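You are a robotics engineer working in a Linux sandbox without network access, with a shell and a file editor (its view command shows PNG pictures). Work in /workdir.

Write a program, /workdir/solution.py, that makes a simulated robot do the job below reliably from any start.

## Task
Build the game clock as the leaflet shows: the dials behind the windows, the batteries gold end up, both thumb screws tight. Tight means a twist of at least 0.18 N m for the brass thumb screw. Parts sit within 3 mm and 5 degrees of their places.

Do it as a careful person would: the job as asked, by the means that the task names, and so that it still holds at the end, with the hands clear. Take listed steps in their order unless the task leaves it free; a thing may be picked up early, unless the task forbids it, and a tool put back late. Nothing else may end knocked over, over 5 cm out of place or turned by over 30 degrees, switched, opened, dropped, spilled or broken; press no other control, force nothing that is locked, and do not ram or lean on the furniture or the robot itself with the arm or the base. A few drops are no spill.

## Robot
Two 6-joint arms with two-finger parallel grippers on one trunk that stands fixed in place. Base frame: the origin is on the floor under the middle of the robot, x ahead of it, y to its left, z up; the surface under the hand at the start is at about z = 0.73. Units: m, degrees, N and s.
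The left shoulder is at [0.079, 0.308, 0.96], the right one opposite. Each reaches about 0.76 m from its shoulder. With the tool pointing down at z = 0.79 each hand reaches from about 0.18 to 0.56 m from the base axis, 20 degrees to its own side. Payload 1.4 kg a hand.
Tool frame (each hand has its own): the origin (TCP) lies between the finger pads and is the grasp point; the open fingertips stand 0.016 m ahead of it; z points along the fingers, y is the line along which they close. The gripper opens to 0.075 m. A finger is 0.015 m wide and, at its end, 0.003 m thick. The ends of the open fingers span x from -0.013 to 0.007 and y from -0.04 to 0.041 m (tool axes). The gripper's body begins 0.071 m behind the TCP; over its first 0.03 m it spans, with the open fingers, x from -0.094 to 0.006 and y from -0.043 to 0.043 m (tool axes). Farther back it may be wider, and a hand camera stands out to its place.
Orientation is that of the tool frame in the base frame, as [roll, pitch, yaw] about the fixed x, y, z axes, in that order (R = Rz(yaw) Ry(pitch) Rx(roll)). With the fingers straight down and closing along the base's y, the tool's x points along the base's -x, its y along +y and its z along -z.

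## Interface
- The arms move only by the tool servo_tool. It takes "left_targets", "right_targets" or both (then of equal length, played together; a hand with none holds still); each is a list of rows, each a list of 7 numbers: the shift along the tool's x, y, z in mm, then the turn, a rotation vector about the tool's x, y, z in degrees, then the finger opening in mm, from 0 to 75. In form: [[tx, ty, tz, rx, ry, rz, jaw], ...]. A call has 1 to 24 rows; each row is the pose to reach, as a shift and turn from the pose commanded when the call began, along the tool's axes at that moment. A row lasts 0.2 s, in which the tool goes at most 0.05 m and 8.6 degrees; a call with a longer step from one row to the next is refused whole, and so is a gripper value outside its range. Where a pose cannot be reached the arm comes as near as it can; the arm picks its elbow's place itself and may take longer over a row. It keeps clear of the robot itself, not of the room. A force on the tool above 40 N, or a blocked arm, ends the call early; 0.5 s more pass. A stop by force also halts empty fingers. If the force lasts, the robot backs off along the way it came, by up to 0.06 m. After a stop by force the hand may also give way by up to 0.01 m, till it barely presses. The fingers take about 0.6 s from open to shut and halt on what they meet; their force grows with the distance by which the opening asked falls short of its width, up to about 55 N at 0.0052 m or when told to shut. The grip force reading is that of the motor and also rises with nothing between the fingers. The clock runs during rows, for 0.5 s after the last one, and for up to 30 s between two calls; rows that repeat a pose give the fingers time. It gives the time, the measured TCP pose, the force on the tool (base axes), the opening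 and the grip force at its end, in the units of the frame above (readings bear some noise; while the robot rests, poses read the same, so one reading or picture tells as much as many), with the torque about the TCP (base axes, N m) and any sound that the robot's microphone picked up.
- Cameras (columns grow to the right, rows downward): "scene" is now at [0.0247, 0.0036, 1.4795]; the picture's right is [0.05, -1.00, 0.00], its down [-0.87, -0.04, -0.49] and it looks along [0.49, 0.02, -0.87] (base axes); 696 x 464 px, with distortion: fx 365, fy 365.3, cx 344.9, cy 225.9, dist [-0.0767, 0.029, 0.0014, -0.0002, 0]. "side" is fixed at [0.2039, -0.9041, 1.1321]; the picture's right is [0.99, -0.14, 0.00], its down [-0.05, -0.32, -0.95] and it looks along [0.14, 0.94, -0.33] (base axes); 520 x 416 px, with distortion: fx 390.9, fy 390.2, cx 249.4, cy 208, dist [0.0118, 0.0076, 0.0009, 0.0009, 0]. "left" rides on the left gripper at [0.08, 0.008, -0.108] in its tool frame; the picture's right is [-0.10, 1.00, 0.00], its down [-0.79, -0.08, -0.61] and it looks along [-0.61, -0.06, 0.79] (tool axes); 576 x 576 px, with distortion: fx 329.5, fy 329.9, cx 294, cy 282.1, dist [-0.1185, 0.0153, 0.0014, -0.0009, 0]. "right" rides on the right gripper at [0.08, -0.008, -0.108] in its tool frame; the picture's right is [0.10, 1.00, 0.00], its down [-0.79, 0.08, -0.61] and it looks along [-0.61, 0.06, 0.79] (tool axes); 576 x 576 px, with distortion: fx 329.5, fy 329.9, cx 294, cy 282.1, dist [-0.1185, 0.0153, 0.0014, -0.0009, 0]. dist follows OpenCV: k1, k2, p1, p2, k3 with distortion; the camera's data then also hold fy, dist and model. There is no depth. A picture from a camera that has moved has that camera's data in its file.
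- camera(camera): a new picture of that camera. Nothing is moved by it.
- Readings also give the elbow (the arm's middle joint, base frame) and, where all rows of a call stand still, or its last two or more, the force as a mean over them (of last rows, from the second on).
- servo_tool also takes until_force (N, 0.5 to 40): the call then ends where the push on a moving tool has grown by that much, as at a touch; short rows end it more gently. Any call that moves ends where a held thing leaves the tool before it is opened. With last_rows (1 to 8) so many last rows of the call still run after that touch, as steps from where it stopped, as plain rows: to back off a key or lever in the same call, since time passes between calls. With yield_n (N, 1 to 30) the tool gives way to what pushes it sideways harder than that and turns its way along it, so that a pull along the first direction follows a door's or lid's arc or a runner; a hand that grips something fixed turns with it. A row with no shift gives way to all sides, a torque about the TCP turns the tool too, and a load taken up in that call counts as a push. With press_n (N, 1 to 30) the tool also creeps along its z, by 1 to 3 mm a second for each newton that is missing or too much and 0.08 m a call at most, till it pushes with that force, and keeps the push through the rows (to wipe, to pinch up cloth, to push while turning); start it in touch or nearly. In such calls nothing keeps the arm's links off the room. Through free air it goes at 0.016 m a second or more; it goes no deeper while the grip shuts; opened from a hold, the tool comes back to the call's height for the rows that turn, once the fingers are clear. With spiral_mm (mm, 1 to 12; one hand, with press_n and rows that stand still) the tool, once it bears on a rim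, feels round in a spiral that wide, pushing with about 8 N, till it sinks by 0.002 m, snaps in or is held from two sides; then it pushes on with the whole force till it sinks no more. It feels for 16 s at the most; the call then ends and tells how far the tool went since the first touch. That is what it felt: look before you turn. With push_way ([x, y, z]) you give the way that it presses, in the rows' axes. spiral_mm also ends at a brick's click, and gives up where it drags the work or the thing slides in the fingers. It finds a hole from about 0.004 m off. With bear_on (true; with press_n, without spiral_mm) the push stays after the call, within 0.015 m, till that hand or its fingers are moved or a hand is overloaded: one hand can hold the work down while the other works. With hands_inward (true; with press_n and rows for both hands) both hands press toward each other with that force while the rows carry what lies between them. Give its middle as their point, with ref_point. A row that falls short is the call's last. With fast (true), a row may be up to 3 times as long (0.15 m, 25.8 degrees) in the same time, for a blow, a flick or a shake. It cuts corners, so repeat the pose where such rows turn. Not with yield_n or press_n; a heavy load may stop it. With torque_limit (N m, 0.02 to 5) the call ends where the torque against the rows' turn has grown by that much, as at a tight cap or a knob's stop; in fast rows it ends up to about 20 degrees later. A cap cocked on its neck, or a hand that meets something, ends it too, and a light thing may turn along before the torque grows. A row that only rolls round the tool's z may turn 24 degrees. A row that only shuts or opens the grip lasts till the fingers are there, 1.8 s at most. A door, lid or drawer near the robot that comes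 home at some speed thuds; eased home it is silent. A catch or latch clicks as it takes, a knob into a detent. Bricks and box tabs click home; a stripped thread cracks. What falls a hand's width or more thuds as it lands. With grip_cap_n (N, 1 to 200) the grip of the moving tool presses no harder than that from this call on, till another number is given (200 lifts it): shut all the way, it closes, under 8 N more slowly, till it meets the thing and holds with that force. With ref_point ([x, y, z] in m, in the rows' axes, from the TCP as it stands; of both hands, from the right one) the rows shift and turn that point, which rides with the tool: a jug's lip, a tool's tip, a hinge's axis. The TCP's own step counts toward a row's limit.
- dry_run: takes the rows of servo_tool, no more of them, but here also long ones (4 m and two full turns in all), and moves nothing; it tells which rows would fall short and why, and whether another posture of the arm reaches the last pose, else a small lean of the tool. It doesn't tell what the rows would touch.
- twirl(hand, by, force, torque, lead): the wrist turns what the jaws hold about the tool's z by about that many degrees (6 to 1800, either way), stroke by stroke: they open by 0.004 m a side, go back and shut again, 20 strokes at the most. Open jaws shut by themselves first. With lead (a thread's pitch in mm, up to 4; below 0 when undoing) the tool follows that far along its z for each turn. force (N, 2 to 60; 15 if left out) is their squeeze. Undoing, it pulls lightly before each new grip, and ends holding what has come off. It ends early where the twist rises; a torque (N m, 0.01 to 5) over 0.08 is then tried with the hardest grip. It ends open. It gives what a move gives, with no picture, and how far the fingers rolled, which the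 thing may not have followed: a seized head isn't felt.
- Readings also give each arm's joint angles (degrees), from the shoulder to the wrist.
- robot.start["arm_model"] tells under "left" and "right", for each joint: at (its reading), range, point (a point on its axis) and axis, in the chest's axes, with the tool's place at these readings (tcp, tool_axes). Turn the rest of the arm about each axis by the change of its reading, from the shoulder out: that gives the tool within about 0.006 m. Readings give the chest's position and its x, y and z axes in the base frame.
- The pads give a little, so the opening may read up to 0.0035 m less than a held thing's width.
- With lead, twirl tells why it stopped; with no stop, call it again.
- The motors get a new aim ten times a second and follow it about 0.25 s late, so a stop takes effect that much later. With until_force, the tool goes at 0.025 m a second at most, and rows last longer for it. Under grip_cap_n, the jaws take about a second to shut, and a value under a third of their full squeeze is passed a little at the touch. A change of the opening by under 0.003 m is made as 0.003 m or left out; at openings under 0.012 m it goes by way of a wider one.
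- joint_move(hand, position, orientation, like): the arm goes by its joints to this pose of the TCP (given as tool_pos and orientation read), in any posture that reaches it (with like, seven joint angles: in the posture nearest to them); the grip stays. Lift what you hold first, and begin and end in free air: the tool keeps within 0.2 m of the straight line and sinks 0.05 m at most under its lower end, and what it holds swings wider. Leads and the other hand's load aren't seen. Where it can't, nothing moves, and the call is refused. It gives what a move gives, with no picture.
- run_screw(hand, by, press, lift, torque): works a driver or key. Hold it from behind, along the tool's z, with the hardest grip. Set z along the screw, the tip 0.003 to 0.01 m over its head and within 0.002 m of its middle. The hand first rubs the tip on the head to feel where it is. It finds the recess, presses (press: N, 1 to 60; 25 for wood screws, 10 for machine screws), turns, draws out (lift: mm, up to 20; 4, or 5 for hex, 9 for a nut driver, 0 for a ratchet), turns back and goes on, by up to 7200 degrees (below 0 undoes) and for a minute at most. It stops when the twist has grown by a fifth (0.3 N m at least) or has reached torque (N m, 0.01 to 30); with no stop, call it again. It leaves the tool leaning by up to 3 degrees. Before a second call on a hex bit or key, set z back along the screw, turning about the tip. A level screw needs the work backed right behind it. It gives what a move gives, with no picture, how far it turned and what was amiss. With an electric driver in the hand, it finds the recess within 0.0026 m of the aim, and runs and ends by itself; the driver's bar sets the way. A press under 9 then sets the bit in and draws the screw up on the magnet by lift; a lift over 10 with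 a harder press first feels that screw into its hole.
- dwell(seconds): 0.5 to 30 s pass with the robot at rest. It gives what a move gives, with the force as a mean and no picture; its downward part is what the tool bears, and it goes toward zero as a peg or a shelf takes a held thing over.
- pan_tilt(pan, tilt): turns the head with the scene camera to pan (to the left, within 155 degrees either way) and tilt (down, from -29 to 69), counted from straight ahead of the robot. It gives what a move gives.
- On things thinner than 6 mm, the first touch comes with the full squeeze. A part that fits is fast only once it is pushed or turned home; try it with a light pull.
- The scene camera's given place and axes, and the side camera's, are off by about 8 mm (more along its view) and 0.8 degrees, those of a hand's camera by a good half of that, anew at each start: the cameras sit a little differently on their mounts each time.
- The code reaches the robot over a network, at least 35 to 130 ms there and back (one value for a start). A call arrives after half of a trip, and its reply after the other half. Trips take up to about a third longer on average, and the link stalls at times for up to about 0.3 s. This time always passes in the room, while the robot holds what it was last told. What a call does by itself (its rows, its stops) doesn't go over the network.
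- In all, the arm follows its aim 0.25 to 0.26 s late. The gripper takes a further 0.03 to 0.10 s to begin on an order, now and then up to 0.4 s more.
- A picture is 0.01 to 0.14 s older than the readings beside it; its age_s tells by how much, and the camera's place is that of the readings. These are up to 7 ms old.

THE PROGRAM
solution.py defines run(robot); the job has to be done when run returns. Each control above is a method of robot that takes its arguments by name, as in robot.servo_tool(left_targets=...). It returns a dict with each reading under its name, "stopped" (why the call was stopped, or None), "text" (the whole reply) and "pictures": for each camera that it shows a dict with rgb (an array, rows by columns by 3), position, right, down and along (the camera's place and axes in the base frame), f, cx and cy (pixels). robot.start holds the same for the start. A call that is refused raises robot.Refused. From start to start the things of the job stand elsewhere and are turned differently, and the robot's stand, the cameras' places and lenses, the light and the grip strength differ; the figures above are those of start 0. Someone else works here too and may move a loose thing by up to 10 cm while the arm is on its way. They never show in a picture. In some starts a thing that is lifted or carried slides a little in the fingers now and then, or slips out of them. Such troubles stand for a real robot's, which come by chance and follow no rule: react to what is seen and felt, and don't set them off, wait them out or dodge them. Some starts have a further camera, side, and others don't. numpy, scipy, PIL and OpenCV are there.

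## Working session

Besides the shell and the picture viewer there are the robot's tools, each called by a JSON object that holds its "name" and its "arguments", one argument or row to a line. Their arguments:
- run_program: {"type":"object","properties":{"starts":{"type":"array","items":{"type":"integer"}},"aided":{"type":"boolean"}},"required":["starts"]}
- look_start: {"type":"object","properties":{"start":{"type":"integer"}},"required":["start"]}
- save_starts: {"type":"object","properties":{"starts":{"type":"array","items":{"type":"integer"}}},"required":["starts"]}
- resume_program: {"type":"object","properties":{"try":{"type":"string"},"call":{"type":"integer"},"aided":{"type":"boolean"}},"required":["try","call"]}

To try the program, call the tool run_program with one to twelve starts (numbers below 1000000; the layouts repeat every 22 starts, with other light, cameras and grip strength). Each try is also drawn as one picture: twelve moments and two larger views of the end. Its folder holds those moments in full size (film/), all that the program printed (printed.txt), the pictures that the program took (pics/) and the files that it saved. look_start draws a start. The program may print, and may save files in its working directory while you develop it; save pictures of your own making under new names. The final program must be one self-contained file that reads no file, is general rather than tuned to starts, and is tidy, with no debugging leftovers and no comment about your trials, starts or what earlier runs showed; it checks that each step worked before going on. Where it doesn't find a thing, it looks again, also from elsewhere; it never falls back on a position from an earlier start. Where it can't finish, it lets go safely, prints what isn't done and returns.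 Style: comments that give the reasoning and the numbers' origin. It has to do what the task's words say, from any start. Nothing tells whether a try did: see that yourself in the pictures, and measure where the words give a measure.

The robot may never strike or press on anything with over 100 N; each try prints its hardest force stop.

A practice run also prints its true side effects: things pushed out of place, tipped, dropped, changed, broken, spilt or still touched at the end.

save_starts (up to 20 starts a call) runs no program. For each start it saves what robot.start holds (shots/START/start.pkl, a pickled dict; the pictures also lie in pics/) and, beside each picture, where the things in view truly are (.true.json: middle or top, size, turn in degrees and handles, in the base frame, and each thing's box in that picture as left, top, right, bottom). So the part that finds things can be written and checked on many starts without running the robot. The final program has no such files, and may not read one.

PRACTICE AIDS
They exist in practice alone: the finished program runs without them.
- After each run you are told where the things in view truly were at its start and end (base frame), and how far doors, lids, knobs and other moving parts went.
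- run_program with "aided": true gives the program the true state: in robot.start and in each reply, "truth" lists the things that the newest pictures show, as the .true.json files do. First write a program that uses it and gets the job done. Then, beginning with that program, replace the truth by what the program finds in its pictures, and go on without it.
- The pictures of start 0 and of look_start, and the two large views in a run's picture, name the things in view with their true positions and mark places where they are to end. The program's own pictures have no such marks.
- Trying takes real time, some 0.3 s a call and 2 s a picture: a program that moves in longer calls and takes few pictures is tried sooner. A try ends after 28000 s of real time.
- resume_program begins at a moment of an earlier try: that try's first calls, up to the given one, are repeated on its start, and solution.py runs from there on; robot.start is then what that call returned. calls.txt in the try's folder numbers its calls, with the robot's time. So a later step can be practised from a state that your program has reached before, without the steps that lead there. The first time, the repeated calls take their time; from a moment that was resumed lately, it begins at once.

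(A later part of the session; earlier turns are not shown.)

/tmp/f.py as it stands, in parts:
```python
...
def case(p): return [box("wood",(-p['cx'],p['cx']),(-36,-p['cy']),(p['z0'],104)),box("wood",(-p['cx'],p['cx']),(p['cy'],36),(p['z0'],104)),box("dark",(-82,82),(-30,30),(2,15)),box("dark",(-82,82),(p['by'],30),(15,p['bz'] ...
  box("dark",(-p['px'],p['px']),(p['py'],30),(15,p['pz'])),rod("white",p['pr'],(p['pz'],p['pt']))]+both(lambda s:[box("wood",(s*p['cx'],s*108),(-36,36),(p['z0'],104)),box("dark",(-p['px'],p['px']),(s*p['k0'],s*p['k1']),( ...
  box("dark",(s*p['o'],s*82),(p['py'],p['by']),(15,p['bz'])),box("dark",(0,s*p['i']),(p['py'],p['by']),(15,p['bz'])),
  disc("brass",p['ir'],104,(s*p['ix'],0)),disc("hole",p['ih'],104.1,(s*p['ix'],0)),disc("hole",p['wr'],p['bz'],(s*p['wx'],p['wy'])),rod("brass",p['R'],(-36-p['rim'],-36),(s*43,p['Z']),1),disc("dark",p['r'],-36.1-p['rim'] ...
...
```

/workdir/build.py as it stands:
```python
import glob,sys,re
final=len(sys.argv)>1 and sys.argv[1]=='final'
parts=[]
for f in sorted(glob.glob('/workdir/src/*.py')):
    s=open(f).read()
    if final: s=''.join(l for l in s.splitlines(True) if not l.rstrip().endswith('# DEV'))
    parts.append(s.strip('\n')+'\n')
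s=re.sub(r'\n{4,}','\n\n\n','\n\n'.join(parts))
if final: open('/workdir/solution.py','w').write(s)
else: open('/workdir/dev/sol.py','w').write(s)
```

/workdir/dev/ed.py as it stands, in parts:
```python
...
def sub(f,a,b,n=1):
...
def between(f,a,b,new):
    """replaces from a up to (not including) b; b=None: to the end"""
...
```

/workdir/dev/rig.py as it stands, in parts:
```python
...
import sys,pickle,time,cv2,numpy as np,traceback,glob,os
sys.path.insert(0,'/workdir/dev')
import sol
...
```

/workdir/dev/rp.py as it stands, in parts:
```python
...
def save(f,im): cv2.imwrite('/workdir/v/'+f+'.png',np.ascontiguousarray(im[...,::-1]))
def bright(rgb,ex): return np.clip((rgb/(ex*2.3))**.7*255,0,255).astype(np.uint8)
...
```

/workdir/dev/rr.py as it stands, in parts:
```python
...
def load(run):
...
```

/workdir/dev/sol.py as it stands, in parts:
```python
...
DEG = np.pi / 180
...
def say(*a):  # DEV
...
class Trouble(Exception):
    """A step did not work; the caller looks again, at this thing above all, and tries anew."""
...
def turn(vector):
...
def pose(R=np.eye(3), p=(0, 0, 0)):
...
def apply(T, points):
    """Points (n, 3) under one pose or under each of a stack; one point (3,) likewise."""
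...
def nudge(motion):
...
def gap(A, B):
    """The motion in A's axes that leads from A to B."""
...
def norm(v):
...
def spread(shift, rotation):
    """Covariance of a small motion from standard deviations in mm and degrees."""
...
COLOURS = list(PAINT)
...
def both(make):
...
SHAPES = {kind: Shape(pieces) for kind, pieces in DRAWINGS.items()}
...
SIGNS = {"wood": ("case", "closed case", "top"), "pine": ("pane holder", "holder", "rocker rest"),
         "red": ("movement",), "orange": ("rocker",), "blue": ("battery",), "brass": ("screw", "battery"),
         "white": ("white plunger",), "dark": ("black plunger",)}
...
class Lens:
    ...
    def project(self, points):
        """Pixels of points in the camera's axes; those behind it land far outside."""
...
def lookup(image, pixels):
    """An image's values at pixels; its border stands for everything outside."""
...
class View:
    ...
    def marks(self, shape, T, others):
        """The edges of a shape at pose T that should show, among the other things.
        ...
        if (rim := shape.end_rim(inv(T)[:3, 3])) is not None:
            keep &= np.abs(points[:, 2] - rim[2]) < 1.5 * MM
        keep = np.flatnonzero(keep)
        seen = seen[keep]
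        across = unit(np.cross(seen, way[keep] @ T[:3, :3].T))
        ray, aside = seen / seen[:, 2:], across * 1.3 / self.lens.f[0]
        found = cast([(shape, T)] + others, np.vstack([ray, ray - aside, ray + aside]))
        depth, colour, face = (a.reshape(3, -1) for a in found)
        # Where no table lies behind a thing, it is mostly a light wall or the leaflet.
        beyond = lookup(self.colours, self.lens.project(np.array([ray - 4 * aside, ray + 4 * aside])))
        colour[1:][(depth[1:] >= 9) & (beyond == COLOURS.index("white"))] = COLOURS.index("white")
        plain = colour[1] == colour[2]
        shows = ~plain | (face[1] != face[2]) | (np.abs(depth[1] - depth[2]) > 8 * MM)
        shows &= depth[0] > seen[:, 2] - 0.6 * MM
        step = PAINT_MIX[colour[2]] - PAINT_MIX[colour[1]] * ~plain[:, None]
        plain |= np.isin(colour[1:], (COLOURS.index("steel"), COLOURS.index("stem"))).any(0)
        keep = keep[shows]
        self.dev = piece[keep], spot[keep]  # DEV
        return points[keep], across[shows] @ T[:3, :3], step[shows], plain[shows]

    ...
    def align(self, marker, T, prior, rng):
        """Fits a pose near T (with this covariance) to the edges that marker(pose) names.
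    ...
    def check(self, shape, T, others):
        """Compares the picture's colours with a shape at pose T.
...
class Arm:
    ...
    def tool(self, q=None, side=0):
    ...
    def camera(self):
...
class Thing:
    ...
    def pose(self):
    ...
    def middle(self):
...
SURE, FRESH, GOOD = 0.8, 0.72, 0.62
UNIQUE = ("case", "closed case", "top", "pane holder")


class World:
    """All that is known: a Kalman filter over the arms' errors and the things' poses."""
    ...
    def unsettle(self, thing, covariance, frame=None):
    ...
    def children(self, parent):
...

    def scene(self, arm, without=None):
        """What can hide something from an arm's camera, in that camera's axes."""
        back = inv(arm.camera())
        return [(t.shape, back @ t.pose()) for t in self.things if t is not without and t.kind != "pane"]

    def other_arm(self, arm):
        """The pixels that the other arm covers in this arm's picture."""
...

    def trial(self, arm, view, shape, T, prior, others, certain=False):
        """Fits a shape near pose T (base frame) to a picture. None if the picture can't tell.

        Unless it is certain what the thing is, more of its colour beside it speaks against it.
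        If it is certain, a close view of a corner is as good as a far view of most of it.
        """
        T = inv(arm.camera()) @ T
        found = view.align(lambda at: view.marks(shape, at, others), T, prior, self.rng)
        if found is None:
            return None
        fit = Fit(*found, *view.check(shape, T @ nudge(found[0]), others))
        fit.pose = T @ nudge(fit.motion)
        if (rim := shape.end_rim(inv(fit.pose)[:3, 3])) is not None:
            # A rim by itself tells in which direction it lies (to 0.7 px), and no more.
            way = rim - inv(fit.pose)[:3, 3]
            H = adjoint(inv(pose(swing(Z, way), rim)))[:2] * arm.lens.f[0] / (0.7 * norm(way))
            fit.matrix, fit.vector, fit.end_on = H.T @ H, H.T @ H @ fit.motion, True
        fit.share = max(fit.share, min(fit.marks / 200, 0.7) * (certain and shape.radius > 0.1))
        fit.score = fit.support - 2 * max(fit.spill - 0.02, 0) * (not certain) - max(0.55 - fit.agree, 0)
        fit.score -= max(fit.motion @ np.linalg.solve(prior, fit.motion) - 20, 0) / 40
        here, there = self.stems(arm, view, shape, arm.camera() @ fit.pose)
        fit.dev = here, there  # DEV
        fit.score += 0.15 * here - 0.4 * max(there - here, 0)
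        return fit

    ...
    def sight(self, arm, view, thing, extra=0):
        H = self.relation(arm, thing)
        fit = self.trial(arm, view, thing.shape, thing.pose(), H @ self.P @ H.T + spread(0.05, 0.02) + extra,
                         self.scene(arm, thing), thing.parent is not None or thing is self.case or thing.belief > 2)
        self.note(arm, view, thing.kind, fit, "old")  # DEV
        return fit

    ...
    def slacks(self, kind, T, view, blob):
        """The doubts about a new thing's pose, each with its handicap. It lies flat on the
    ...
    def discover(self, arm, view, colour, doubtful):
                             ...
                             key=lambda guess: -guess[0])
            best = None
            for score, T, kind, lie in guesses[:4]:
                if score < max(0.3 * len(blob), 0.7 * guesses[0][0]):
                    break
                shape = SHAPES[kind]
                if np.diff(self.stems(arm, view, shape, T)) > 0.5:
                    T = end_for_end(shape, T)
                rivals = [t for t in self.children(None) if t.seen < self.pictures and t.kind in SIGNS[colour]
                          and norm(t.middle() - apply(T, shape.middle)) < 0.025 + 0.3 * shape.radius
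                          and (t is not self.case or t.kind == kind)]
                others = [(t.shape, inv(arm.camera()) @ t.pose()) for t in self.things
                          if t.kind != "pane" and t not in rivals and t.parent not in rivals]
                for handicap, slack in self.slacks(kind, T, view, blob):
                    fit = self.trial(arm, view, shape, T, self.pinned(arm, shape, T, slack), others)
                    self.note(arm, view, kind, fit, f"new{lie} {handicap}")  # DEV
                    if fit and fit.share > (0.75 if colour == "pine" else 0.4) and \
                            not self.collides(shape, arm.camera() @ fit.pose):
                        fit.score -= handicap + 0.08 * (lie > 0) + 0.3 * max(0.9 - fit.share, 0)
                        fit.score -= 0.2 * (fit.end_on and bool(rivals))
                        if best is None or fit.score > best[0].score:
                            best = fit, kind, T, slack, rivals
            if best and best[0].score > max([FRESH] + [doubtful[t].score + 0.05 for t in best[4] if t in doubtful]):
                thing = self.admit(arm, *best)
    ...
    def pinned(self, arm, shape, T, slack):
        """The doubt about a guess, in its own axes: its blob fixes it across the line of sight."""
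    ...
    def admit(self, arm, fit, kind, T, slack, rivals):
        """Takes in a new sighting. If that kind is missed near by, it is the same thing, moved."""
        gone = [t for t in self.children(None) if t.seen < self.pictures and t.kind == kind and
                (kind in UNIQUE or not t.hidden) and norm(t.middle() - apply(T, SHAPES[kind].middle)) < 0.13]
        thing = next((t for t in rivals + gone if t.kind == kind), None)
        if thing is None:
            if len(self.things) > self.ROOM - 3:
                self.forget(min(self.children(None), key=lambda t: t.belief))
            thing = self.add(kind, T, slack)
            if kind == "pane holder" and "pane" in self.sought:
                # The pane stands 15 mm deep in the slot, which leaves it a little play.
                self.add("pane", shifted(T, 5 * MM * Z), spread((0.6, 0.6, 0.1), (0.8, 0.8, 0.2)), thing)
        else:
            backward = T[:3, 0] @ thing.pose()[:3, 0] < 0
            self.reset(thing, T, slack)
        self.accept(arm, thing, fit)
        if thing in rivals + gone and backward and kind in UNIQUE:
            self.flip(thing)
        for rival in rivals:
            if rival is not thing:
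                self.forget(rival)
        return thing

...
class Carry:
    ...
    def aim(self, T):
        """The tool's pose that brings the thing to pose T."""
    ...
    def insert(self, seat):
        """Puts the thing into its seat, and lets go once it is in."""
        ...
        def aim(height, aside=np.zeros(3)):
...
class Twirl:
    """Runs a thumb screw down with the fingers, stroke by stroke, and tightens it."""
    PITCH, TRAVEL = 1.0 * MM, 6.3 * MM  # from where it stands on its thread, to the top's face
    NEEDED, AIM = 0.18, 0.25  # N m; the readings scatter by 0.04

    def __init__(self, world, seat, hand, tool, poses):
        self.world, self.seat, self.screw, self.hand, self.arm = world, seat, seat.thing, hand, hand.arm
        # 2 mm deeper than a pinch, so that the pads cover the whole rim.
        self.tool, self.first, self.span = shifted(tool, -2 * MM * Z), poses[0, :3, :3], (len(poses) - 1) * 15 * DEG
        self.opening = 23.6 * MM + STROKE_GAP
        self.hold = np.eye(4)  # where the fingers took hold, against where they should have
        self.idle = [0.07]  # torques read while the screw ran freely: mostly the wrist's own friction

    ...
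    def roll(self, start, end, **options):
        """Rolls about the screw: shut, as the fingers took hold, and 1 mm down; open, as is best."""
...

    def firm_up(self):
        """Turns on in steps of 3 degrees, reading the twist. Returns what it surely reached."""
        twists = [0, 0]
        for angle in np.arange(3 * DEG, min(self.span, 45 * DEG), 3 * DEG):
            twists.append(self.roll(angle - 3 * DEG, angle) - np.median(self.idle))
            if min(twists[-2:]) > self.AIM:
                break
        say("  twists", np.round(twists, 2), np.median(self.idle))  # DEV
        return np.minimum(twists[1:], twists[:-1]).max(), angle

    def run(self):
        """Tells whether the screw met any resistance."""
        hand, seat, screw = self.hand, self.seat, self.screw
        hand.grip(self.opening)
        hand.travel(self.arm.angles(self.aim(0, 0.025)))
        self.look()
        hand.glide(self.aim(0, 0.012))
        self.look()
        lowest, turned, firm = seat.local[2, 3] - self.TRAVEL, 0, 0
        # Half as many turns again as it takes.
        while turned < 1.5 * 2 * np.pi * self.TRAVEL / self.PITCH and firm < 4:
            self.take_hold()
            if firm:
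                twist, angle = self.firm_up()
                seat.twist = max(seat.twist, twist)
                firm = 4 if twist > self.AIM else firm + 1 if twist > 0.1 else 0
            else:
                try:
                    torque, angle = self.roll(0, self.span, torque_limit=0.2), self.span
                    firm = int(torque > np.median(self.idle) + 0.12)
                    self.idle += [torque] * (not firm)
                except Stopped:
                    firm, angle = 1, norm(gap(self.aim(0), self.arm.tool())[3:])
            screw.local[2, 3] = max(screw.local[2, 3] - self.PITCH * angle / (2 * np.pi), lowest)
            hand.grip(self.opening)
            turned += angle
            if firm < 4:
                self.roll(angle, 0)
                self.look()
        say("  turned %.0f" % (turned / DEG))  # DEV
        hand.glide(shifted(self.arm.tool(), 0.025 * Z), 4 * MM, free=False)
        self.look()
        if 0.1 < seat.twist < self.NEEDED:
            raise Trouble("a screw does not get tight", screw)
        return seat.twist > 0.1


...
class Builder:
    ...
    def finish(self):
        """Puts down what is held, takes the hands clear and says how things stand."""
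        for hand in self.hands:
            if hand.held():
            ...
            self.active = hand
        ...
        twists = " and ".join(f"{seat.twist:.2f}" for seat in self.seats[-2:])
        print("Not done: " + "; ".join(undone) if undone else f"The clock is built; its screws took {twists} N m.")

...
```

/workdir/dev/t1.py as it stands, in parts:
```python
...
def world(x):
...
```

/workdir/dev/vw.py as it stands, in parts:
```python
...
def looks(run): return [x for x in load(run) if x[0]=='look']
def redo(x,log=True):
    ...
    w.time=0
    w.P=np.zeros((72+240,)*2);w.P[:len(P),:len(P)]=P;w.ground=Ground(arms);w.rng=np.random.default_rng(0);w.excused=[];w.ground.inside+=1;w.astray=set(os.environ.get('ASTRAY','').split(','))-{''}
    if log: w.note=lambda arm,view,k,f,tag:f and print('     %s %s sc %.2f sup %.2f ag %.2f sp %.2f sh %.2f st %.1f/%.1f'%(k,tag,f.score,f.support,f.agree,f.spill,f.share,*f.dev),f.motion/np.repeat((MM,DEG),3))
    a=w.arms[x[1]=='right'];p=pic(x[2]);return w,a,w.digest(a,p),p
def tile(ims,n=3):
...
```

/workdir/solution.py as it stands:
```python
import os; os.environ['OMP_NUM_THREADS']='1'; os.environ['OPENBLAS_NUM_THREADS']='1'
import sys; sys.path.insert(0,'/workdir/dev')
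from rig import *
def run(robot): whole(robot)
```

View /workdir/v/a.png

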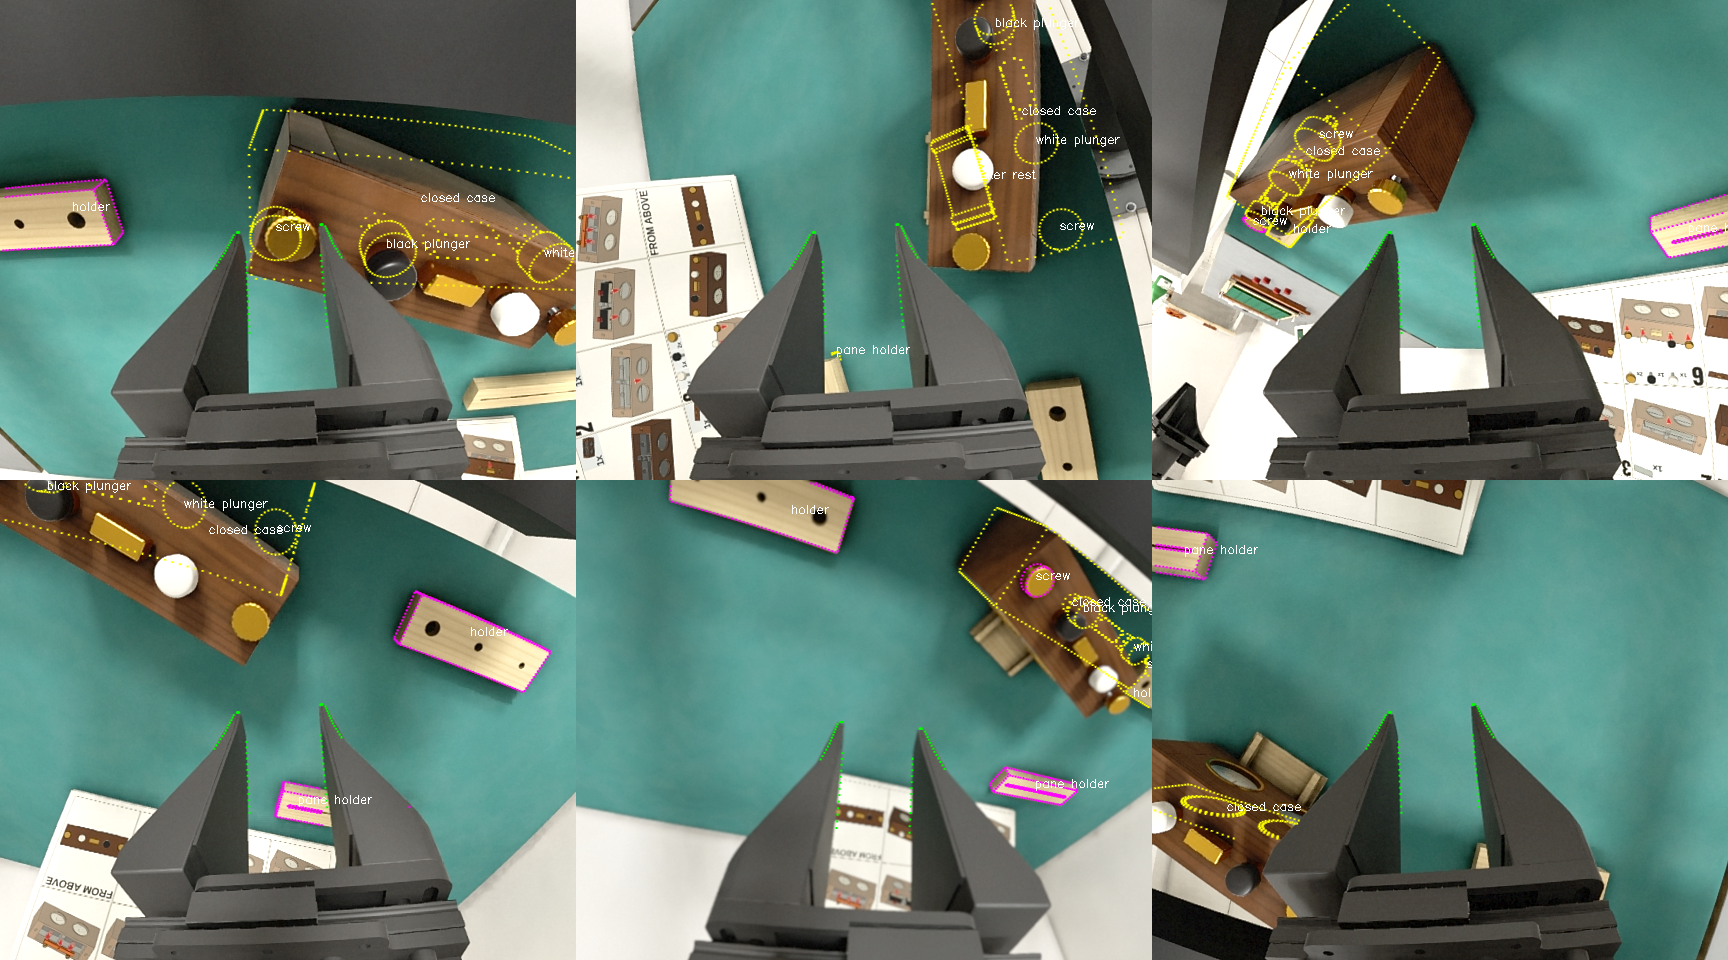

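```bash
cd /workdir/dev; cat ed.py; cat > /tmp/e.py <<'E'
import sys; sys.path.insert(0,'/workdir/dev')
from ed import *
sub('50','''        return [(t.shape, back @ t.pose()) for t in self.things if t is not without and t.kind != "pane"]
''','''        return [(t.shape, back @ t.pose()) for t in self.things
                if t.kind != "pane" and t not in without and t.parent not in without]
''')
sub('50','''    def scene(self, arm, without=None):
''','''    def scene(self, arm, *without):
''')
sub('50','''    def trial(self, arm, view, shape, T, prior, others, certain=False):
        """Fits a shape near pose T (base frame) to a picture. None if the picture can't tell.

        Unless it is certain what the thing is, more of its colour beside it speaks against it.
        If it is certain, a close view of a corner is as good as a far view of most of it.
        """
        T = inv(arm.camera()) @ T
        found = view.align(lambda at: view.marks(shape, at, others), T, prior, self.rng)
        if found is None:
            return None
        fit = Fit(*found, *view.check(shape, T @ nudge(found[0]), others))
''','''    def trial(self, arm, view, shape, T, prior, others, certain=False, riders=()):
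        """Fits a shape near pose T (base frame) to a picture. None if the picture can't tell.

        Unless it is certain what the thing is, more of its colour beside it speaks against it.
        If it is certain, a close view of a corner is as good as a far view of most of it.
        riders: the things that sit in it, which hide some of it wherever it is.
        """
        def beside(at):
            return others + [(t.shape, at @ t.local) for t in riders if t.kind != "pane"]

        T = inv(arm.camera()) @ T
        found = view.align(lambda at: view.marks(shape, at, beside(at)), T, prior, self.rng)
        if found is None:
            return None
        fit = Fit(*found, *view.check(shape, T @ nudge(found[0]), beside(T @ nudge(found[0]))))
''')
sub('50','''        fit = self.trial(arm, view, thing.shape, thing.pose(), H @ self.P @ H.T + spread(0.05, 0.02) + extra,
                         self.scene(arm, thing), thing.parent is not None or thing is self.case or thing.belief > 2)
''','''        certain = thing.parent is not None or thing is self.case or thing.belief > 2
        fit = self.trial(arm, view, thing.shape, thing.pose(), H @ self.P @ H.T + spread(0.05, 0.02) + extra,
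                         self.scene(arm, thing), certain, self.children(thing))
''')
sub('50','''                others = [(t.shape, inv(arm.camera()) @ t.pose()) for t in self.things
                          if t.kind != "pane" and t not in rivals and t.parent not in rivals]
                for handicap, slack in self.slacks(kind, T, view, blob):
                    fit = self.trial(arm, view, shape, T, self.pinned(arm, shape, T, slack), others)
''','''                riders = self.children(self.case) if self.case in rivals else []
                if riders and T[:3, 0] @ self.case.pose()[:3, 0] < 0:
                    T = T @ HALF_TURN
                for handicap, slack in self.slacks(kind, T, view, blob):
                    fit = self.trial(arm, view, shape, T, self.pinned(arm, shape, T, slack),
                                     self.scene(arm, *rivals), riders=riders)
''')
sub('50','''                          and norm(t.middle() - apply(T, shape.middle)) < 0.025 + 0.3 * shape.radius
                          and (t is not self.case or t.kind == kind)]
''','''                          and (t.kind == kind if t is self.case else
                               norm(t.middle() - apply(T, shape.middle)) < 0.025 + 0.3 * shape.radius)]
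''')
E
python /tmp/e.py; grep -n "\.scene(" ../src/*.py
```

```text
import glob
def _f(f): return glob.glob('/workdir/src/'+f+'*')[0] if '/' not in f else f
def sub(f,a,b,n=1):
    f=_f(f)
    s=open(f).read(); assert s.count(a)>=1,(f,a); open(f,'w').write(s.replace(a,b,n))
def between(f,a,b,new):
    """replaces from a up to (not including) b; b=None: to the end"""
    f=_f(f)
    s=open(f).read(); i=s.index(a); j=s.index(b,i+1) if b else len(s); open(f,'w').write(s[:i]+new+s[j:])
../src/50_world.py:245:                         self.scene(arm, thing), certain, self.children(thing))
../src/50_world.py:295:        others = self.scene(arm, case)
../src/50_world.py:379:                                     self.scene(arm, *rivals), riders=riders)
../src/50_world.py:400:        scene = self.scene(arm, unsure)
```

```bash
cd /workdir/dev; cat > /tmp/e.py <<'E'
import sys; sys.path.insert(0,'/workdir/dev')
from ed import *
sub('50','''                if t.kind != "pane" and t not in without and t.parent not in without]
''','''                if t.kind != "pane" and t not in without and (t.parent or t) not in without]
''')
sub('50','''                rivals = [t for t in self.children(None) if t.seen < self.pictures and t.kind in SIGNS[colour]
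                          and (t.kind == kind if t is self.case else
                               norm(t.middle() - apply(T, shape.middle)) < 0.025 + 0.3 * shape.radius)]
''','''                rivals = [t for t in self.children(None) if t.seen < self.pictures and t.kind in SIGNS[colour]
                          and norm(t.middle() - apply(T, shape.middle)) <
                          (MOVED * (t.kind == kind) if t is self.case else 0.025 + 0.3 * shape.radius)]
''')
sub('50','''norm(t.middle() - apply(T, SHAPES[kind].middle)) < 0.13]''','''norm(t.middle() - apply(T, SHAPES[kind].middle)) < MOVED]''')
sub('50','''UNIQUE = ("case", "closed case", "top", "pane holder")
''','''UNIQUE = ("case", "closed case", "top", "pane holder")
MOVED = 0.13  # someone may move a thing by 10 cm; a first guess at it is good to 3 cm
''')
E
python /tmp/e.py; cd ..; python build.py; cd dev; python vw.py 039_start140 203 204 205 206 207 209 212 215 2>&1 | grep -v "holder\|rest\|plunger\|screw" | cut -c1-150
```

```text
406 looks
look 203
     closed case old sc 0.36 sup 0.36 ag 0.73 sp 0.00 sh 0.63 st 0.0/0.0 [ 0.21 -0.01  0.49 -0.09  0.08  0.58]
     closed case old sc 0.36 sup 0.36 ag 0.73 sp 0.00 sh 0.63 st 0.0/0.0 [ 0.21 -0.01  0.48 -0.09  0.08  0.58]
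     closed case old sc 0.36 sup 0.36 ag 0.73 sp 0.00 sh 0.63 st 0.0/0.0 [ 0.21 -0.04  0.35 -0.06  0.1   0.62]
look 204
     closed case old sc 0.34 sup 0.34 ag 0.76 sp 0.01 sh 0.63 st 0.0/0.0 [ 0.12 -0.13  0.48 -0.13  0.12  0.83]
     closed case old sc 0.33 sup 0.33 ag 0.76 sp 0.01 sh 0.63 st 0.0/0.0 [ 0.12 -0.14  0.47 -0.13  0.12  0.84]
     closed case old sc 0.36 sup 0.36 ag 0.75 sp 0.01 sh 0.64 st 0.0/0.0 [ 0.09 -0.13  0.38 -0.1   0.16  0.85]
look 205
     closed case old sc -0.36 sup 0.04 ag 0.15 sp 0.08 sh 0.77 st 0.0/0.0 [ 0.79 -0.37  0.07 -0.02 -0.03  0.32]
     closed case old sc -0.36 sup 0.04 ag 0.15 sp 0.08 sh 0.77 st 0.0/0.0 [ 0.78 -0.34  0.07 -0.02 -0.03  0.32]
     closed case old sc -0.20 sup 0.08 ag 0.27 sp 0.08 sh 0.76 st 0.0/0.0 [ 2.76 -5.39  0.07 -0.02 -0.02 -3.24]
     closed case new0 0 sc 0.60 sup 0.60 ag 0.88 sp 0.00 sh 0.80 st 0.0/0.0 [-1.16 -0.98  0.84  0.   -0.12  3.91]
     closed case new0 0 sc 0.62 sup 0.62 ag 0.88 sp 0.00 sh 0.79 st 0.0/0.0 [ 0.86 -3.68  0.81 -0.01 -0.12 11.84]
look 206
     closed case old sc -0.31 sup 0.07 ag 0.17 sp 0.12 sh 0.75 st 0.0/0.0 [-0.3   1.77  0.04  0.01  0.01  1.59]
     closed case old sc -0.30 sup 0.08 ag 0.17 sp 0.12 sh 0.75 st 0.0/0.0 [-0.31  1.81  0.04  0.01  0.01  1.6 ]
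     closed case old sc -0.17 sup 0.17 ag 0.20 sp 0.08 sh 0.77 st 0.0/0.0 [ 4.87 -5.75 -0.18 -0.05 -0.05  0.99]
     closed case new0 0 sc 0.88 sup 0.88 ag 0.95 sp 0.00 sh 0.79 st 0.0/0.0 [-1.64  2.4  -0.38 -0.76 -0.41 -0.27]
     closed case new0 0 sc 0.89 sup 0.89 ag 0.95 sp 0.00 sh 0.79 st 0.0/0.0 [ 4.59  0.12 -0.4  -0.77 -0.38 -2.07]
look 207
     closed case old sc -0.28 sup 0.18 ag 0.09 sp 0.12 sh 0.88 st 0.0/0.0 [ 1.99 -0.18 -0.79 -0.09 -0.15  0.75]
     closed case old sc -0.28 sup 0.18 ag 0.09 sp 0.12 sh 0.88 st 0.0/0.0 [ 2.   -0.18 -0.8  -0.09 -0.15  0.75]
     closed case old sc -0.25 sup 0.21 ag 0.09 sp 0.13 sh 0.88 st 0.0/0.0 [ 2.85 -0.   -0.5   0.01 -0.07  0.76]
     closed case new0 0 sc 0.66 sup 0.66 ag 0.88 sp 0.00 sh 0.92 st 0.0/0.0 [-3.19 -5.34  1.09 -0.05  0.16  2.03]
     closed case new0 0 sc 0.65 sup 0.65 ag 0.88 sp 0.00 sh 0.92 st 0.0/0.0 [-2.75 -2.98  1.08 -0.05  0.17 -0.36]
look 209
     closed case old sc -0.04 sup 0.07 ag 0.45 sp 0.42 sh 0.35 st 0.0/0.0 [ 0.1   3.88 -0.01  0.02 -0.01  2.29]
     closed case old sc -0.13 sup 0.04 ag 0.38 sp 0.37 sh 0.40 st 0.0/0.0 [ 0.15  0.73  0.    0.01 -0.    0.33]
     closed case old sc -0.12 sup 0.08 ag 0.35 sp 0.37 sh 0.40 st 0.0/0.0 [ 7.05  2.68 -0.02  0.   -0.01  1.73]
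     closed case new0 0 sc 0.75 sup 0.75 ag 0.94 sp 0.00 sh 0.59 st 0.0/0.0 [-3.24  4.    0.37  0.04 -0.06  0.42]
     closed case new0 0 sc 0.75 sup 0.75 ag 0.94 sp 0.00 sh 0.59 st 0.0/0.0 [-5.7   0.99  0.35  0.04 -0.06  0.25]
look 212
     closed case old sc 0.16 sup 0.31 ag 0.41 sp 0.19 sh 0.83 st 0.0/0.0 [ 1.68  2.99  0.1   0.31 -0.08 -0.13]
     closed case old sc 0.20 sup 0.31 ag 0.44 sp 0.19 sh 0.83 st 0.0/0.0 [ 0.03  1.3  -0.17 -0.03  0.01  0.97]
     closed case old sc 0.16 sup 0.30 ag 0.41 sp 0.19 sh 0.83 st 0.0/0.0 [ 2.55  1.74 -0.52  0.03  0.02 -0.24]
     closed case new0 0 sc 0.59 sup 0.60 ag 0.90 sp 0.02 sh 0.88 st 0.0/0.0 [-1.2  -0.91  0.66 -0.07 -0.01  3.03]
     closed case new0 0 sc 0.57 sup 0.59 ag 0.91 sp 0.03 sh 0.88 st 0.0/0.0 [-8.09 -4.05  0.62 -0.06 -0.01  1.06]
look 215
     closed case old sc 0.07 sup 0.07 ag 0.69 sp 0.78 sh 0.28 st 0.0/0.0 [ 0.71 -0.37  0.24  0.02 -0.09 -0.29]
     closed case old sc 0.07 sup 0.07 ag 0.69 sp 0.78 sh 0.28 st 0.0/0.0 [ 0.69 -0.37  0.23  0.02 -0.09 -0.29]
     closed case old sc 0.06 sup 0.06 ag 0.68 sp 0.79 sh 0.26 st 0.0/0.0 [ 1.61  4.57  0.13 -0.   -0.03 -1.63]
     closed case new0 0 sc 0.10 sup 0.10 ag 0.59 sp 0.01 sh 0.50 st 0.0/0.0 [ 5.46  0.8   0.04 -0.04  0.02  0.67]
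     closed case new0 0 sc 0.03 sup 0.20 ag 0.38 sp 0.02 sh 0.58 st 0.0/0.0 [-6.25 -9.83 -0.02  0.06 -0.02  7.64]
```

```bash
cd /workdir/dev; cat vm.py; for r in 133 135 136 142 147 148 149 153; do echo $r $(grep "^  screw" ../runs/039_start$r/log.txt | awk '{print $2,$3}' | sort | uniq -c | tr '\n' ' '); done
```

```text
"""vm.py run:idx[:x0,y0,size].. : overlays from several runs, as they were logged after that look"""
from vw import *
ims=[]
for s in sys.argv[1:]:
    run,i,*c=s.split(':');L=looks(run);x=L[int(i)];y=L[int(i)+1]
    arms,things,*_=pickle.loads(x[4]);w=World.__new__(World);w.arms,w.things=arms,things;w.pictures=0
    for t in things: t.shape=SHAPES[t.kind]
    a=arms[x[1]=='right'];p=pic(x[2]);v=View(p,a.lens);v.hide(a.mask(a.width,3))
    x0,y0,n=map(int,c[0].split(',')) if c else (200,120,180);k=384/n
    im=draw(w,a,v,p['rgb'],k);ims.append(cv2.resize(im[int(y0*k):int(y0*k)+384,int(x0*k):int(x0*k)+384],(384,384)))
save('a',tile(ims,4))
133 15 False True 21 True True
135 14 False True 22 True True
136 14 False True 22 True True
142 14 False False 2 False True 20 True True
147 15 False True 21 True True
148 1 False True 35 True True
149 18 False True 18 True True
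153 18 False True 18 True True
```

```bash
cd /workdir/dev; cat > mk.py <<'E'
"""mk.py kind run:idx ... : the marks of a known thing after its first fit; green found, red clear but missed, grey unclear"""
from vw import *
kind=sys.argv[1].replace('_',' ');ims=[]
for s in sys.argv[2:]:
    run,i=s.split(':');x=looks(run)[int(i)];got=[]
    def note(arm,view,k,f,tag):
        if k==kind and f and not got: got.append((view.fit,f))
    old=World.note;World.note=lambda self,*a:note(*a)
    w,a,v,p=redo(x,False);World.note=old
    im=bright(p['rgb'],v.exposure).copy()
    if got:
        (px,nm,off,st,(pts,ac,step,plain)),f=got[0];print(s,'sc %.2f sup %.2f'%(f.score,f.support),f.marks)
        clear=~plain&(norm(step)>25);found=(st>0.3)&(np.abs(off)<1.2)
        for q,c,fo in zip(px,clear,found): cv2.circle(im,tuple(q.round().astype(int).tolist()),1,(0,255,0) if fo and c else (255,0,0) if c else (128,128,255),-1)
    ims.append(im[:480])
save('a',tile(ims))
E
python mk.py closed_case 039_start140:203 039_start140:189 039_start140:212; grep -n "tightening screw" ../runs/039_start142/log.txt; sed -n 328,333p ../runs/039_start142/log.txt | cut -c1-60;  sed -n 305,309p ../runs/039_start142/log.txt | cut -c1-60
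```

```text
039_start140:203 sc 0.36 sup 0.36 92
039_start140:189 sc 0.36 sup 0.36 117
039_start140:212 sc 0.16 sup 0.31 145
304:== tightening screw 1 | call 561 look 151 t 961 cpu 105
327:== tightening screw 2 | call 660 look 169 t 1205 cpu 110
twirl left tilt 0 stroke 150 t 1205.2
  screw True True [-0.3, -0.4, -0.4, 0.4, 0.2, 0.0] [ 0.2 -0
  screw False True [-0.3, -0.5, -0.5, 0.4, 0.2, 0.0] [-0.7 -
  screw False False [-0.3, -0.5, -0.9, 0.4, 0.2, 0.0] [ 0.9 
  screw False False [-0.3, -0.5, -1.3, 0.4, 0.2, 0.0] [0.1 0
  screw False False [-0.3, -0.5, -1.7, 0.4, 0.2, 0.0] [ 0.3 
twirl left tilt 0 stroke 150 t 774.3
  anchor [-0.9, 0.0, 2.6, -0.2, -0.0, -0.6]
  screw True True [0.2, -0.3, 0.5, 0.3, -0.4, 0.0] [-1.  -1.
  screw True True [0.2, -0.3, 0.4, 0.5, -0.8, 0.0] [-0.1 -0.
  screw True True [0.4, -0.2, -0.3, 0.6, -1.2, 0.0] [ 0.9 -0
```

View /workdir/v/a.png

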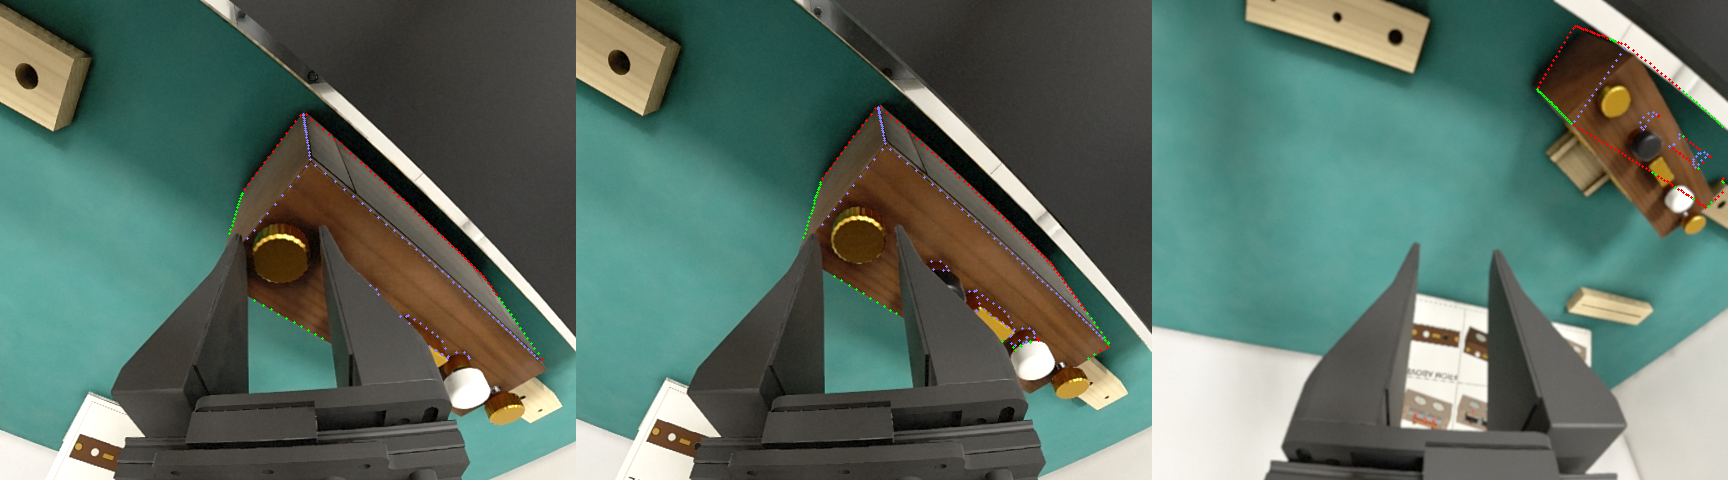

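```bash
cd /workdir/dev; cat > reg.py <<'E'
"""reg.py tag step runs...: re-digests every step-th look; saves the best old score per thing, and new things. reg.py cmp a b compares"""
from vw import *
if sys.argv[1]=='cmp':
    A,B=(pickle.load(open('/tmp/reg_%s.pkl'%t,'rb')) for t in sys.argv[2:4]);kinds={}
    for k in A['old']:
        if k in B['old']: kinds.setdefault(k[2],[]).append((A['old'][k],B['old'][k],k))
    for kind,v in sorted(kinds.items()):
        a,b=(np.array([x[i] for x in v]) for i in (0,1));d=norm(a[:,2:5]-b[:,2:5])/MM;both=(a[:,1]>0)&(b[:,1]>0)
        print('%-14s n %4d score %.3f -> %.3f seen %4d -> %4d  moved %.2f/%.2f mm'%(kind,len(v),a[:,0].mean(),b[:,0].mean(),a[:,1].sum(),b[:,1].sum(),np.median(d[both]) if both.any() else 0,np.percentile(d[both],95) if both.any() else 0),'lost',[x[2][0][-3:]+':%d'%x[2][1] for x in v if x[0][1]>x[1][1]][:6])
    for t,N in zip('ab',(A,B)): print(t,'new',len(N['new']),[x for x in N['new'] if x not in (B if t=='a' else A)['new']])
    sys.exit()
out={'old':{},'new':[]}
for run in sys.argv[3:]:
    L=looks(run)
    for i in range(0,min(len(L),230),int(sys.argv[2])):
        sc={};orig=World.sight
        def sight(self,arm,view,thing,extra=0):
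            f=orig(self,arm,view,thing,extra)
            if f and f.share>0.4: sc[thing]=max(sc.get(thing,-9),f.score)
            return f
        World.sight=sight;before={t.slots.start:t.kind for t in pickle.loads(L[i][4])[1]}
        w,a,v,p=redo(L[i],False);World.sight=orig
        for t,s in sc.items(): out['old'][run,i,t.kind,t.slots.start]=(s,t.seen==w.pictures,*apply(inv(a.camera()),t.middle()))
        out['new']+=[(run[-3:],i,t.kind) for t in w.things if before.get(t.slots.start)!=t.kind]
pickle.dump(out,open('/tmp/reg_%s.pkl'%sys.argv[1],'wb'))
E
export OMP_NUM_THREADS=1; time python reg.py a 4 039_start133 039_start135 039_start136 039_start140 039_start142 039_start147 039_start148 039_start149 039_start153; grep -n "PAINT = " -A6 ../src/30_shapes.py
```

```text
4:PAINT = {"table": (37, 85, 85), "wood": (72, 40, 23), "pine": (170, 155, 120),
5-         "brass": (125, 98, 18), "orange": (145, 58, 17), "red": (135, 30, 30),
6-         "blue": (9, 29, 80), "dark": (24, 25, 28), "white": (178, 180, 180),
7-         "hole": (5, 5, 5), "steel": (45, 62, 62), "thread": (120, 120, 115), "slot": (95, 80, 60),
8-         "glass": (120, 135, 140), "bezel": (70, 80, 15), "stem": (45, 62, 62)}
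9-COLOURS = list(PAINT)
10-UNSEEN = len(COLOURS)  # the label of pixels that tell nothing
real	2m57.365s
user	2m56.464s
sys	0m1.880s
```

```bash
cd /workdir/dev; cat > /tmp/e.py <<'E'
import sys; sys.path.insert(0,'/workdir/dev')
from ed import *
sub('40','''        # Where no table lies behind a thing, it is mostly a light wall or the leaflet.
        beyond = lookup(self.colours, self.lens.project(np.array([ray - 4 * aside, ray + 4 * aside])))
        colour[1:][(depth[1:] >= 9) & (beyond == COLOURS.index("white"))] = COLOURS.index("white")
''','''        # Where no table shows behind a thing, it is mostly a light wall, the leaflet or deep shade.
        beyond, bare = self.lens.project(np.array([ray - 4 * aside, ray + 4 * aside])), depth[1:] >= 9
        colour[1:][bare & (lookup(self.colours, beyond) == COLOURS.index("white"))] = COLOURS.index("white")
        colour[1:][bare & (lookup(self.features[..., 2], beyond) < 15)] = COLOURS.index("dark")
''')
E
python /tmp/e.py; cd ..; python build.py; cd dev; export OMP_NUM_THREADS=1; python reg.py b 4 039_start133 039_start135 039_start136 039_start140 039_start142 039_start147 039_start148 039_start149 039_start153; python reg.py cmp a b; python mk.py closed_case 039_start140:203 039_start140:189
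```

```text
battery        n  114 score 0.883 -> 0.882 seen  107 ->  108  moved 0.02/0.26 mm lost []
black plunger  n  136 score 0.781 -> 0.786 seen  120 ->  120  moved 0.01/0.15 mm lost []
case           n  120 score 0.814 -> 0.831 seen  107 ->  110  moved 0.01/0.12 mm lost ['147:40']
closed case    n  127 score 0.795 -> 0.835 seen  106 ->  119  moved 0.01/0.14 mm lost []
holder         n  178 score 0.950 -> 0.948 seen  173 ->  174  moved 0.03/0.17 mm lost []
movement       n  117 score 0.800 -> 0.808 seen   92 ->   94  moved 0.02/0.12 mm lost []
pane           n   51 score 0.839 -> 0.840 seen   43 ->   43  moved 0.01/0.08 mm lost []
pane holder    n  127 score 0.969 -> 0.968 seen  126 ->  126  moved 0.02/0.17 mm lost []
rocker         n   89 score 0.801 -> 0.800 seen   79 ->   79  moved 0.01/0.13 mm lost []
rocker rest    n  143 score 0.929 -> 0.930 seen  141 ->  141  moved 0.02/0.12 mm lost []
screw          n  284 score 0.805 -> 0.806 seen  247 ->  249  moved 0.02/0.41 mm lost []
top            n   89 score 0.895 -> 0.895 seen   82 ->   82  moved 0.02/0.10 mm lost []
white plunger  n  158 score 0.861 -> 0.862 seen  145 ->  146  moved 0.02/0.29 mm lost []
a new 82 []
b new 84 [('140', 100, 'white plunger'), ('153', 0, 'movement')]
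039_start140:203 sc 0.88 sup 0.88 92
039_start140:189 sc 0.71 sup 0.71 114
```

```bash
cd /workdir/dev; cat > /tmp/e.py <<'E'
import sys; sys.path.insert(0,'/workdir/dev')
from ed import *
between('80','    def firm_up(self):','    def run(self):','''    def firm_up(self):
        """Turns on in steps of 3 degrees. Returns the twist that was surely reached, and the turn.

        From about 0.2 N m on the case would turn with the screw, so the hand bears down with 6 N.
        """
        twists, sure, self.hand.load = [0] * 4, 0, -6
        try:
            for angle in np.arange(3 * DEG, min(self.span, 30 * DEG), 3 * DEG):
                twists.append(self.roll(angle - 3 * DEG, angle) - np.median(self.idle))
                sure = max(sure, min(twists[-2:]) - self.SCATTER, np.mean(twists[-5:]) - self.SCATTER / 2)
                if sure > self.NEEDED + 0.03:
                    break
        finally:
            self.hand.load = 0
        say("  twists " + " ".join("%.2f" % t for t in twists[4:]), "idle %.2f" % np.median(self.idle), gap(self.aim(angle), self.arm.tool()))  # DEV
        self.roll(angle, angle)
        self.world.unsettle(self.world.case, spread(0, (0, 0, angle / DEG / 5)), self.screw.pose())
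        return sure, angle

''')
sub('80','''    NEEDED, AIM = 0.18, 0.25  # N m; the readings scatter by 0.04
''','''    NEEDED, SCATTER = 0.18, 0.04  # N m: the task's twist, and how far a reading may be off
''')
sub('80','''firm = 4 if twist > self.AIM else firm + 1 if twist > 0.1 else 0''','''firm = 4 if twist > self.NEEDED else firm + 1 if twist > 0.07 else 0''')
sub('80','''        if 0.1 < seat.twist < self.NEEDED:
            raise Trouble("a screw does not get tight", screw)
        return seat.twist > 0.1''','''        if 0.07 < seat.twist < self.NEEDED:
            raise Trouble("a screw does not get tight", screw)
        return seat.twist > 0.07''')
sub('85','''its screws took {twists} N m.''','''its screws took over {twists} N m.''')
E
python /tmp/e.py; cd ..; python build.py; grep -v "^  \(look\|hold\|peck\|miss\|anchor\|depth\|seated\|width\|down\|put\)" runs/039_start137/log.txt | cut -c1-170 | head -120
```

```text
   case 4 [562. 127. 783.] yaw 104 tilt 0
   rocker rest 4 [445. 120. 736.] yaw 90 tilt 0
   movement 4 [433. 596. 768.] yaw -3 tilt 0
   rocker 4 [405. 261. 735.] yaw -40 tilt 0
   battery 4 [506. 270. 755.] yaw -5 tilt 0
   white plunger 4 [354. -30. 749.] yaw -18 tilt 0
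   holder 4 [ 411. -180.  741.] yaw 90 tilt 0
   battery 4 [ 460. -235.  755.] yaw 33 tilt 0
   screw 2 [ 366. -166.  739.] yaw -147 tilt 65
   black plunger 4 [560. 308. 749.] yaw 28 tilt 0
   holder 4 [410. 421. 741.] yaw 90 tilt 0
   screw 4 [357. 398. 739.] yaw 138 tilt 65
   top 4 [ 732. -146.  744.] yaw 91 tilt 0
   pane holder 4 [625. 366. 740.] yaw -92 tilt 0
   pane 3 [624. 365. 778.] yaw -92 tilt 1
   movement 2 [ 504. -136.  768.] yaw -43 tilt 0
== finding the case | call 53 look 14 t 110 cpu 19
facing 14.7
== choosing its place | call 53 look 14 t 110 cpu 19
site (array([0.48, 0.32]), 75, ['rocker', 'battery']) [42.6 41.7 67.8]
== moving the case | call 53 look 14 t 110 cpu 28
rocker left cost 5.7 None tilt 0/0 skew 0 t 110.3
== moving the case | call 77 look 20 t 158 cpu 32
battery left cost 4.2 None tilt 0/0 skew 0 t 158.1
== moving the case | call 103 look 26 t 201 cpu 37
case left cost 0.0 0 tilt 20/20 skew 0 t 201.2
Trouble: the left arm was stopped: stopped in row 10 (left hand): the held thing left the tool; the commanded pose is now the measured one.
The case was dropped.
== choosing its place | call 120 look 30 t 227 cpu 39
site (array([0.48, 0.32]), 75, []) [32.1 31.8 67.7]
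== moving the case | call 120 look 30 t 227 cpu 49
case left cost 0.0 0 tilt 50/50 skew 0 t 226.9
== the pane (part 1) | call 147 look 36 t 277 cpu 51
pane left cost 5.4 0 tilt 40/40 skew 22 t 277.1
== the movement (part 2) | call 182 look 44 t 333 cpu 56
movement left cost 0.4 0 tilt 10/10 skew 0 t 333.4
== the movement (part 3) | call 213 look 52 t 385 cpu 60
movement left cost 1.6 0 tilt 40/40 skew 0 t 385.2
== the rocker (part 4) | call 247 look 61 t 441 cpu 65
rocker left cost 0.6 0 tilt 0/0 skew 0 t 441.0
== the battery (part 5) | call 272 look 69 t 478 cpu 69
battery left cost 0.2 18 tilt 10/10 skew 0 t 477.7
== the battery (part 6) | call 296 look 77 t 516 cpu 73
battery left cost 1.8 18 tilt 50/50 skew 0 t 515.9
== the top (part 7) | call 328 look 85 t 565 cpu 77
top right cost 10.4 None tilt 50/50 skew 0 t 89.5
Trouble: the top can't be made out from above it.
== the top (part 7) | call 343 look 89 t 590 cpu 79
top right cost 13.7 None tilt 50/50 skew 0 t 590.2
Trouble: the fingers did not close on the top as they should.
== the top (part 7) | call 358 look 93 t 611 cpu 81
shove top right [ 735. -147.  744.] by [35. 20.  0.] tilt 40
== the top (part 7) | call 366 look 95 t 628 cpu 82
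shove top right [ 737. -148.  745.] by [35. 20.  0.] tilt 40
== the top (part 7) | call 380 look 99 t 659 cpu 84
shove top right [ 736. -148.  745.] by [35. 20.  0.] tilt 40
== the top (part 7) | call 393 look 103 t 682 cpu 87
shove top right [ 736. -148.  745.] by [35. 20.  0.] tilt 40
== the top (part 7) | call 406 look 107 t 706 cpu 89
shove top right [ 736. -148.  745.] by [35. 20.  0.] tilt 40
== the top (part 7) | call 419 look 111 t 730 cpu 91
shove top right [ 736. -148.  745.] by [35. 20.  0.] tilt 40
== the top (part 7) | call 432 look 115 t 753 cpu 93
shove top right [ 736. -148.  745.] by [35. 20.  0.] tilt 40
== the top (part 7) | call 445 look 119 t 775 cpu 95
shove top right [ 736. -147.  745.] by [35. 20.  0.] tilt 40
== the top (part 7) | call 458 look 123 t 799 cpu 97
shove top right [ 736. -148.  744.] by [35. 20.  0.] tilt 40
== the top (part 7) | call 471 look 127 t 822 cpu 99
shove top right [ 736. -148.  745.] by [35. 20.  0.] tilt 40
Giving up on the top (part 7).
Not done: the top is not in; the black plunger is not in; the white plunger is not in; the screw is not in; the screw is not in
== end | call 486 look 131 t 571 cpu 102
```

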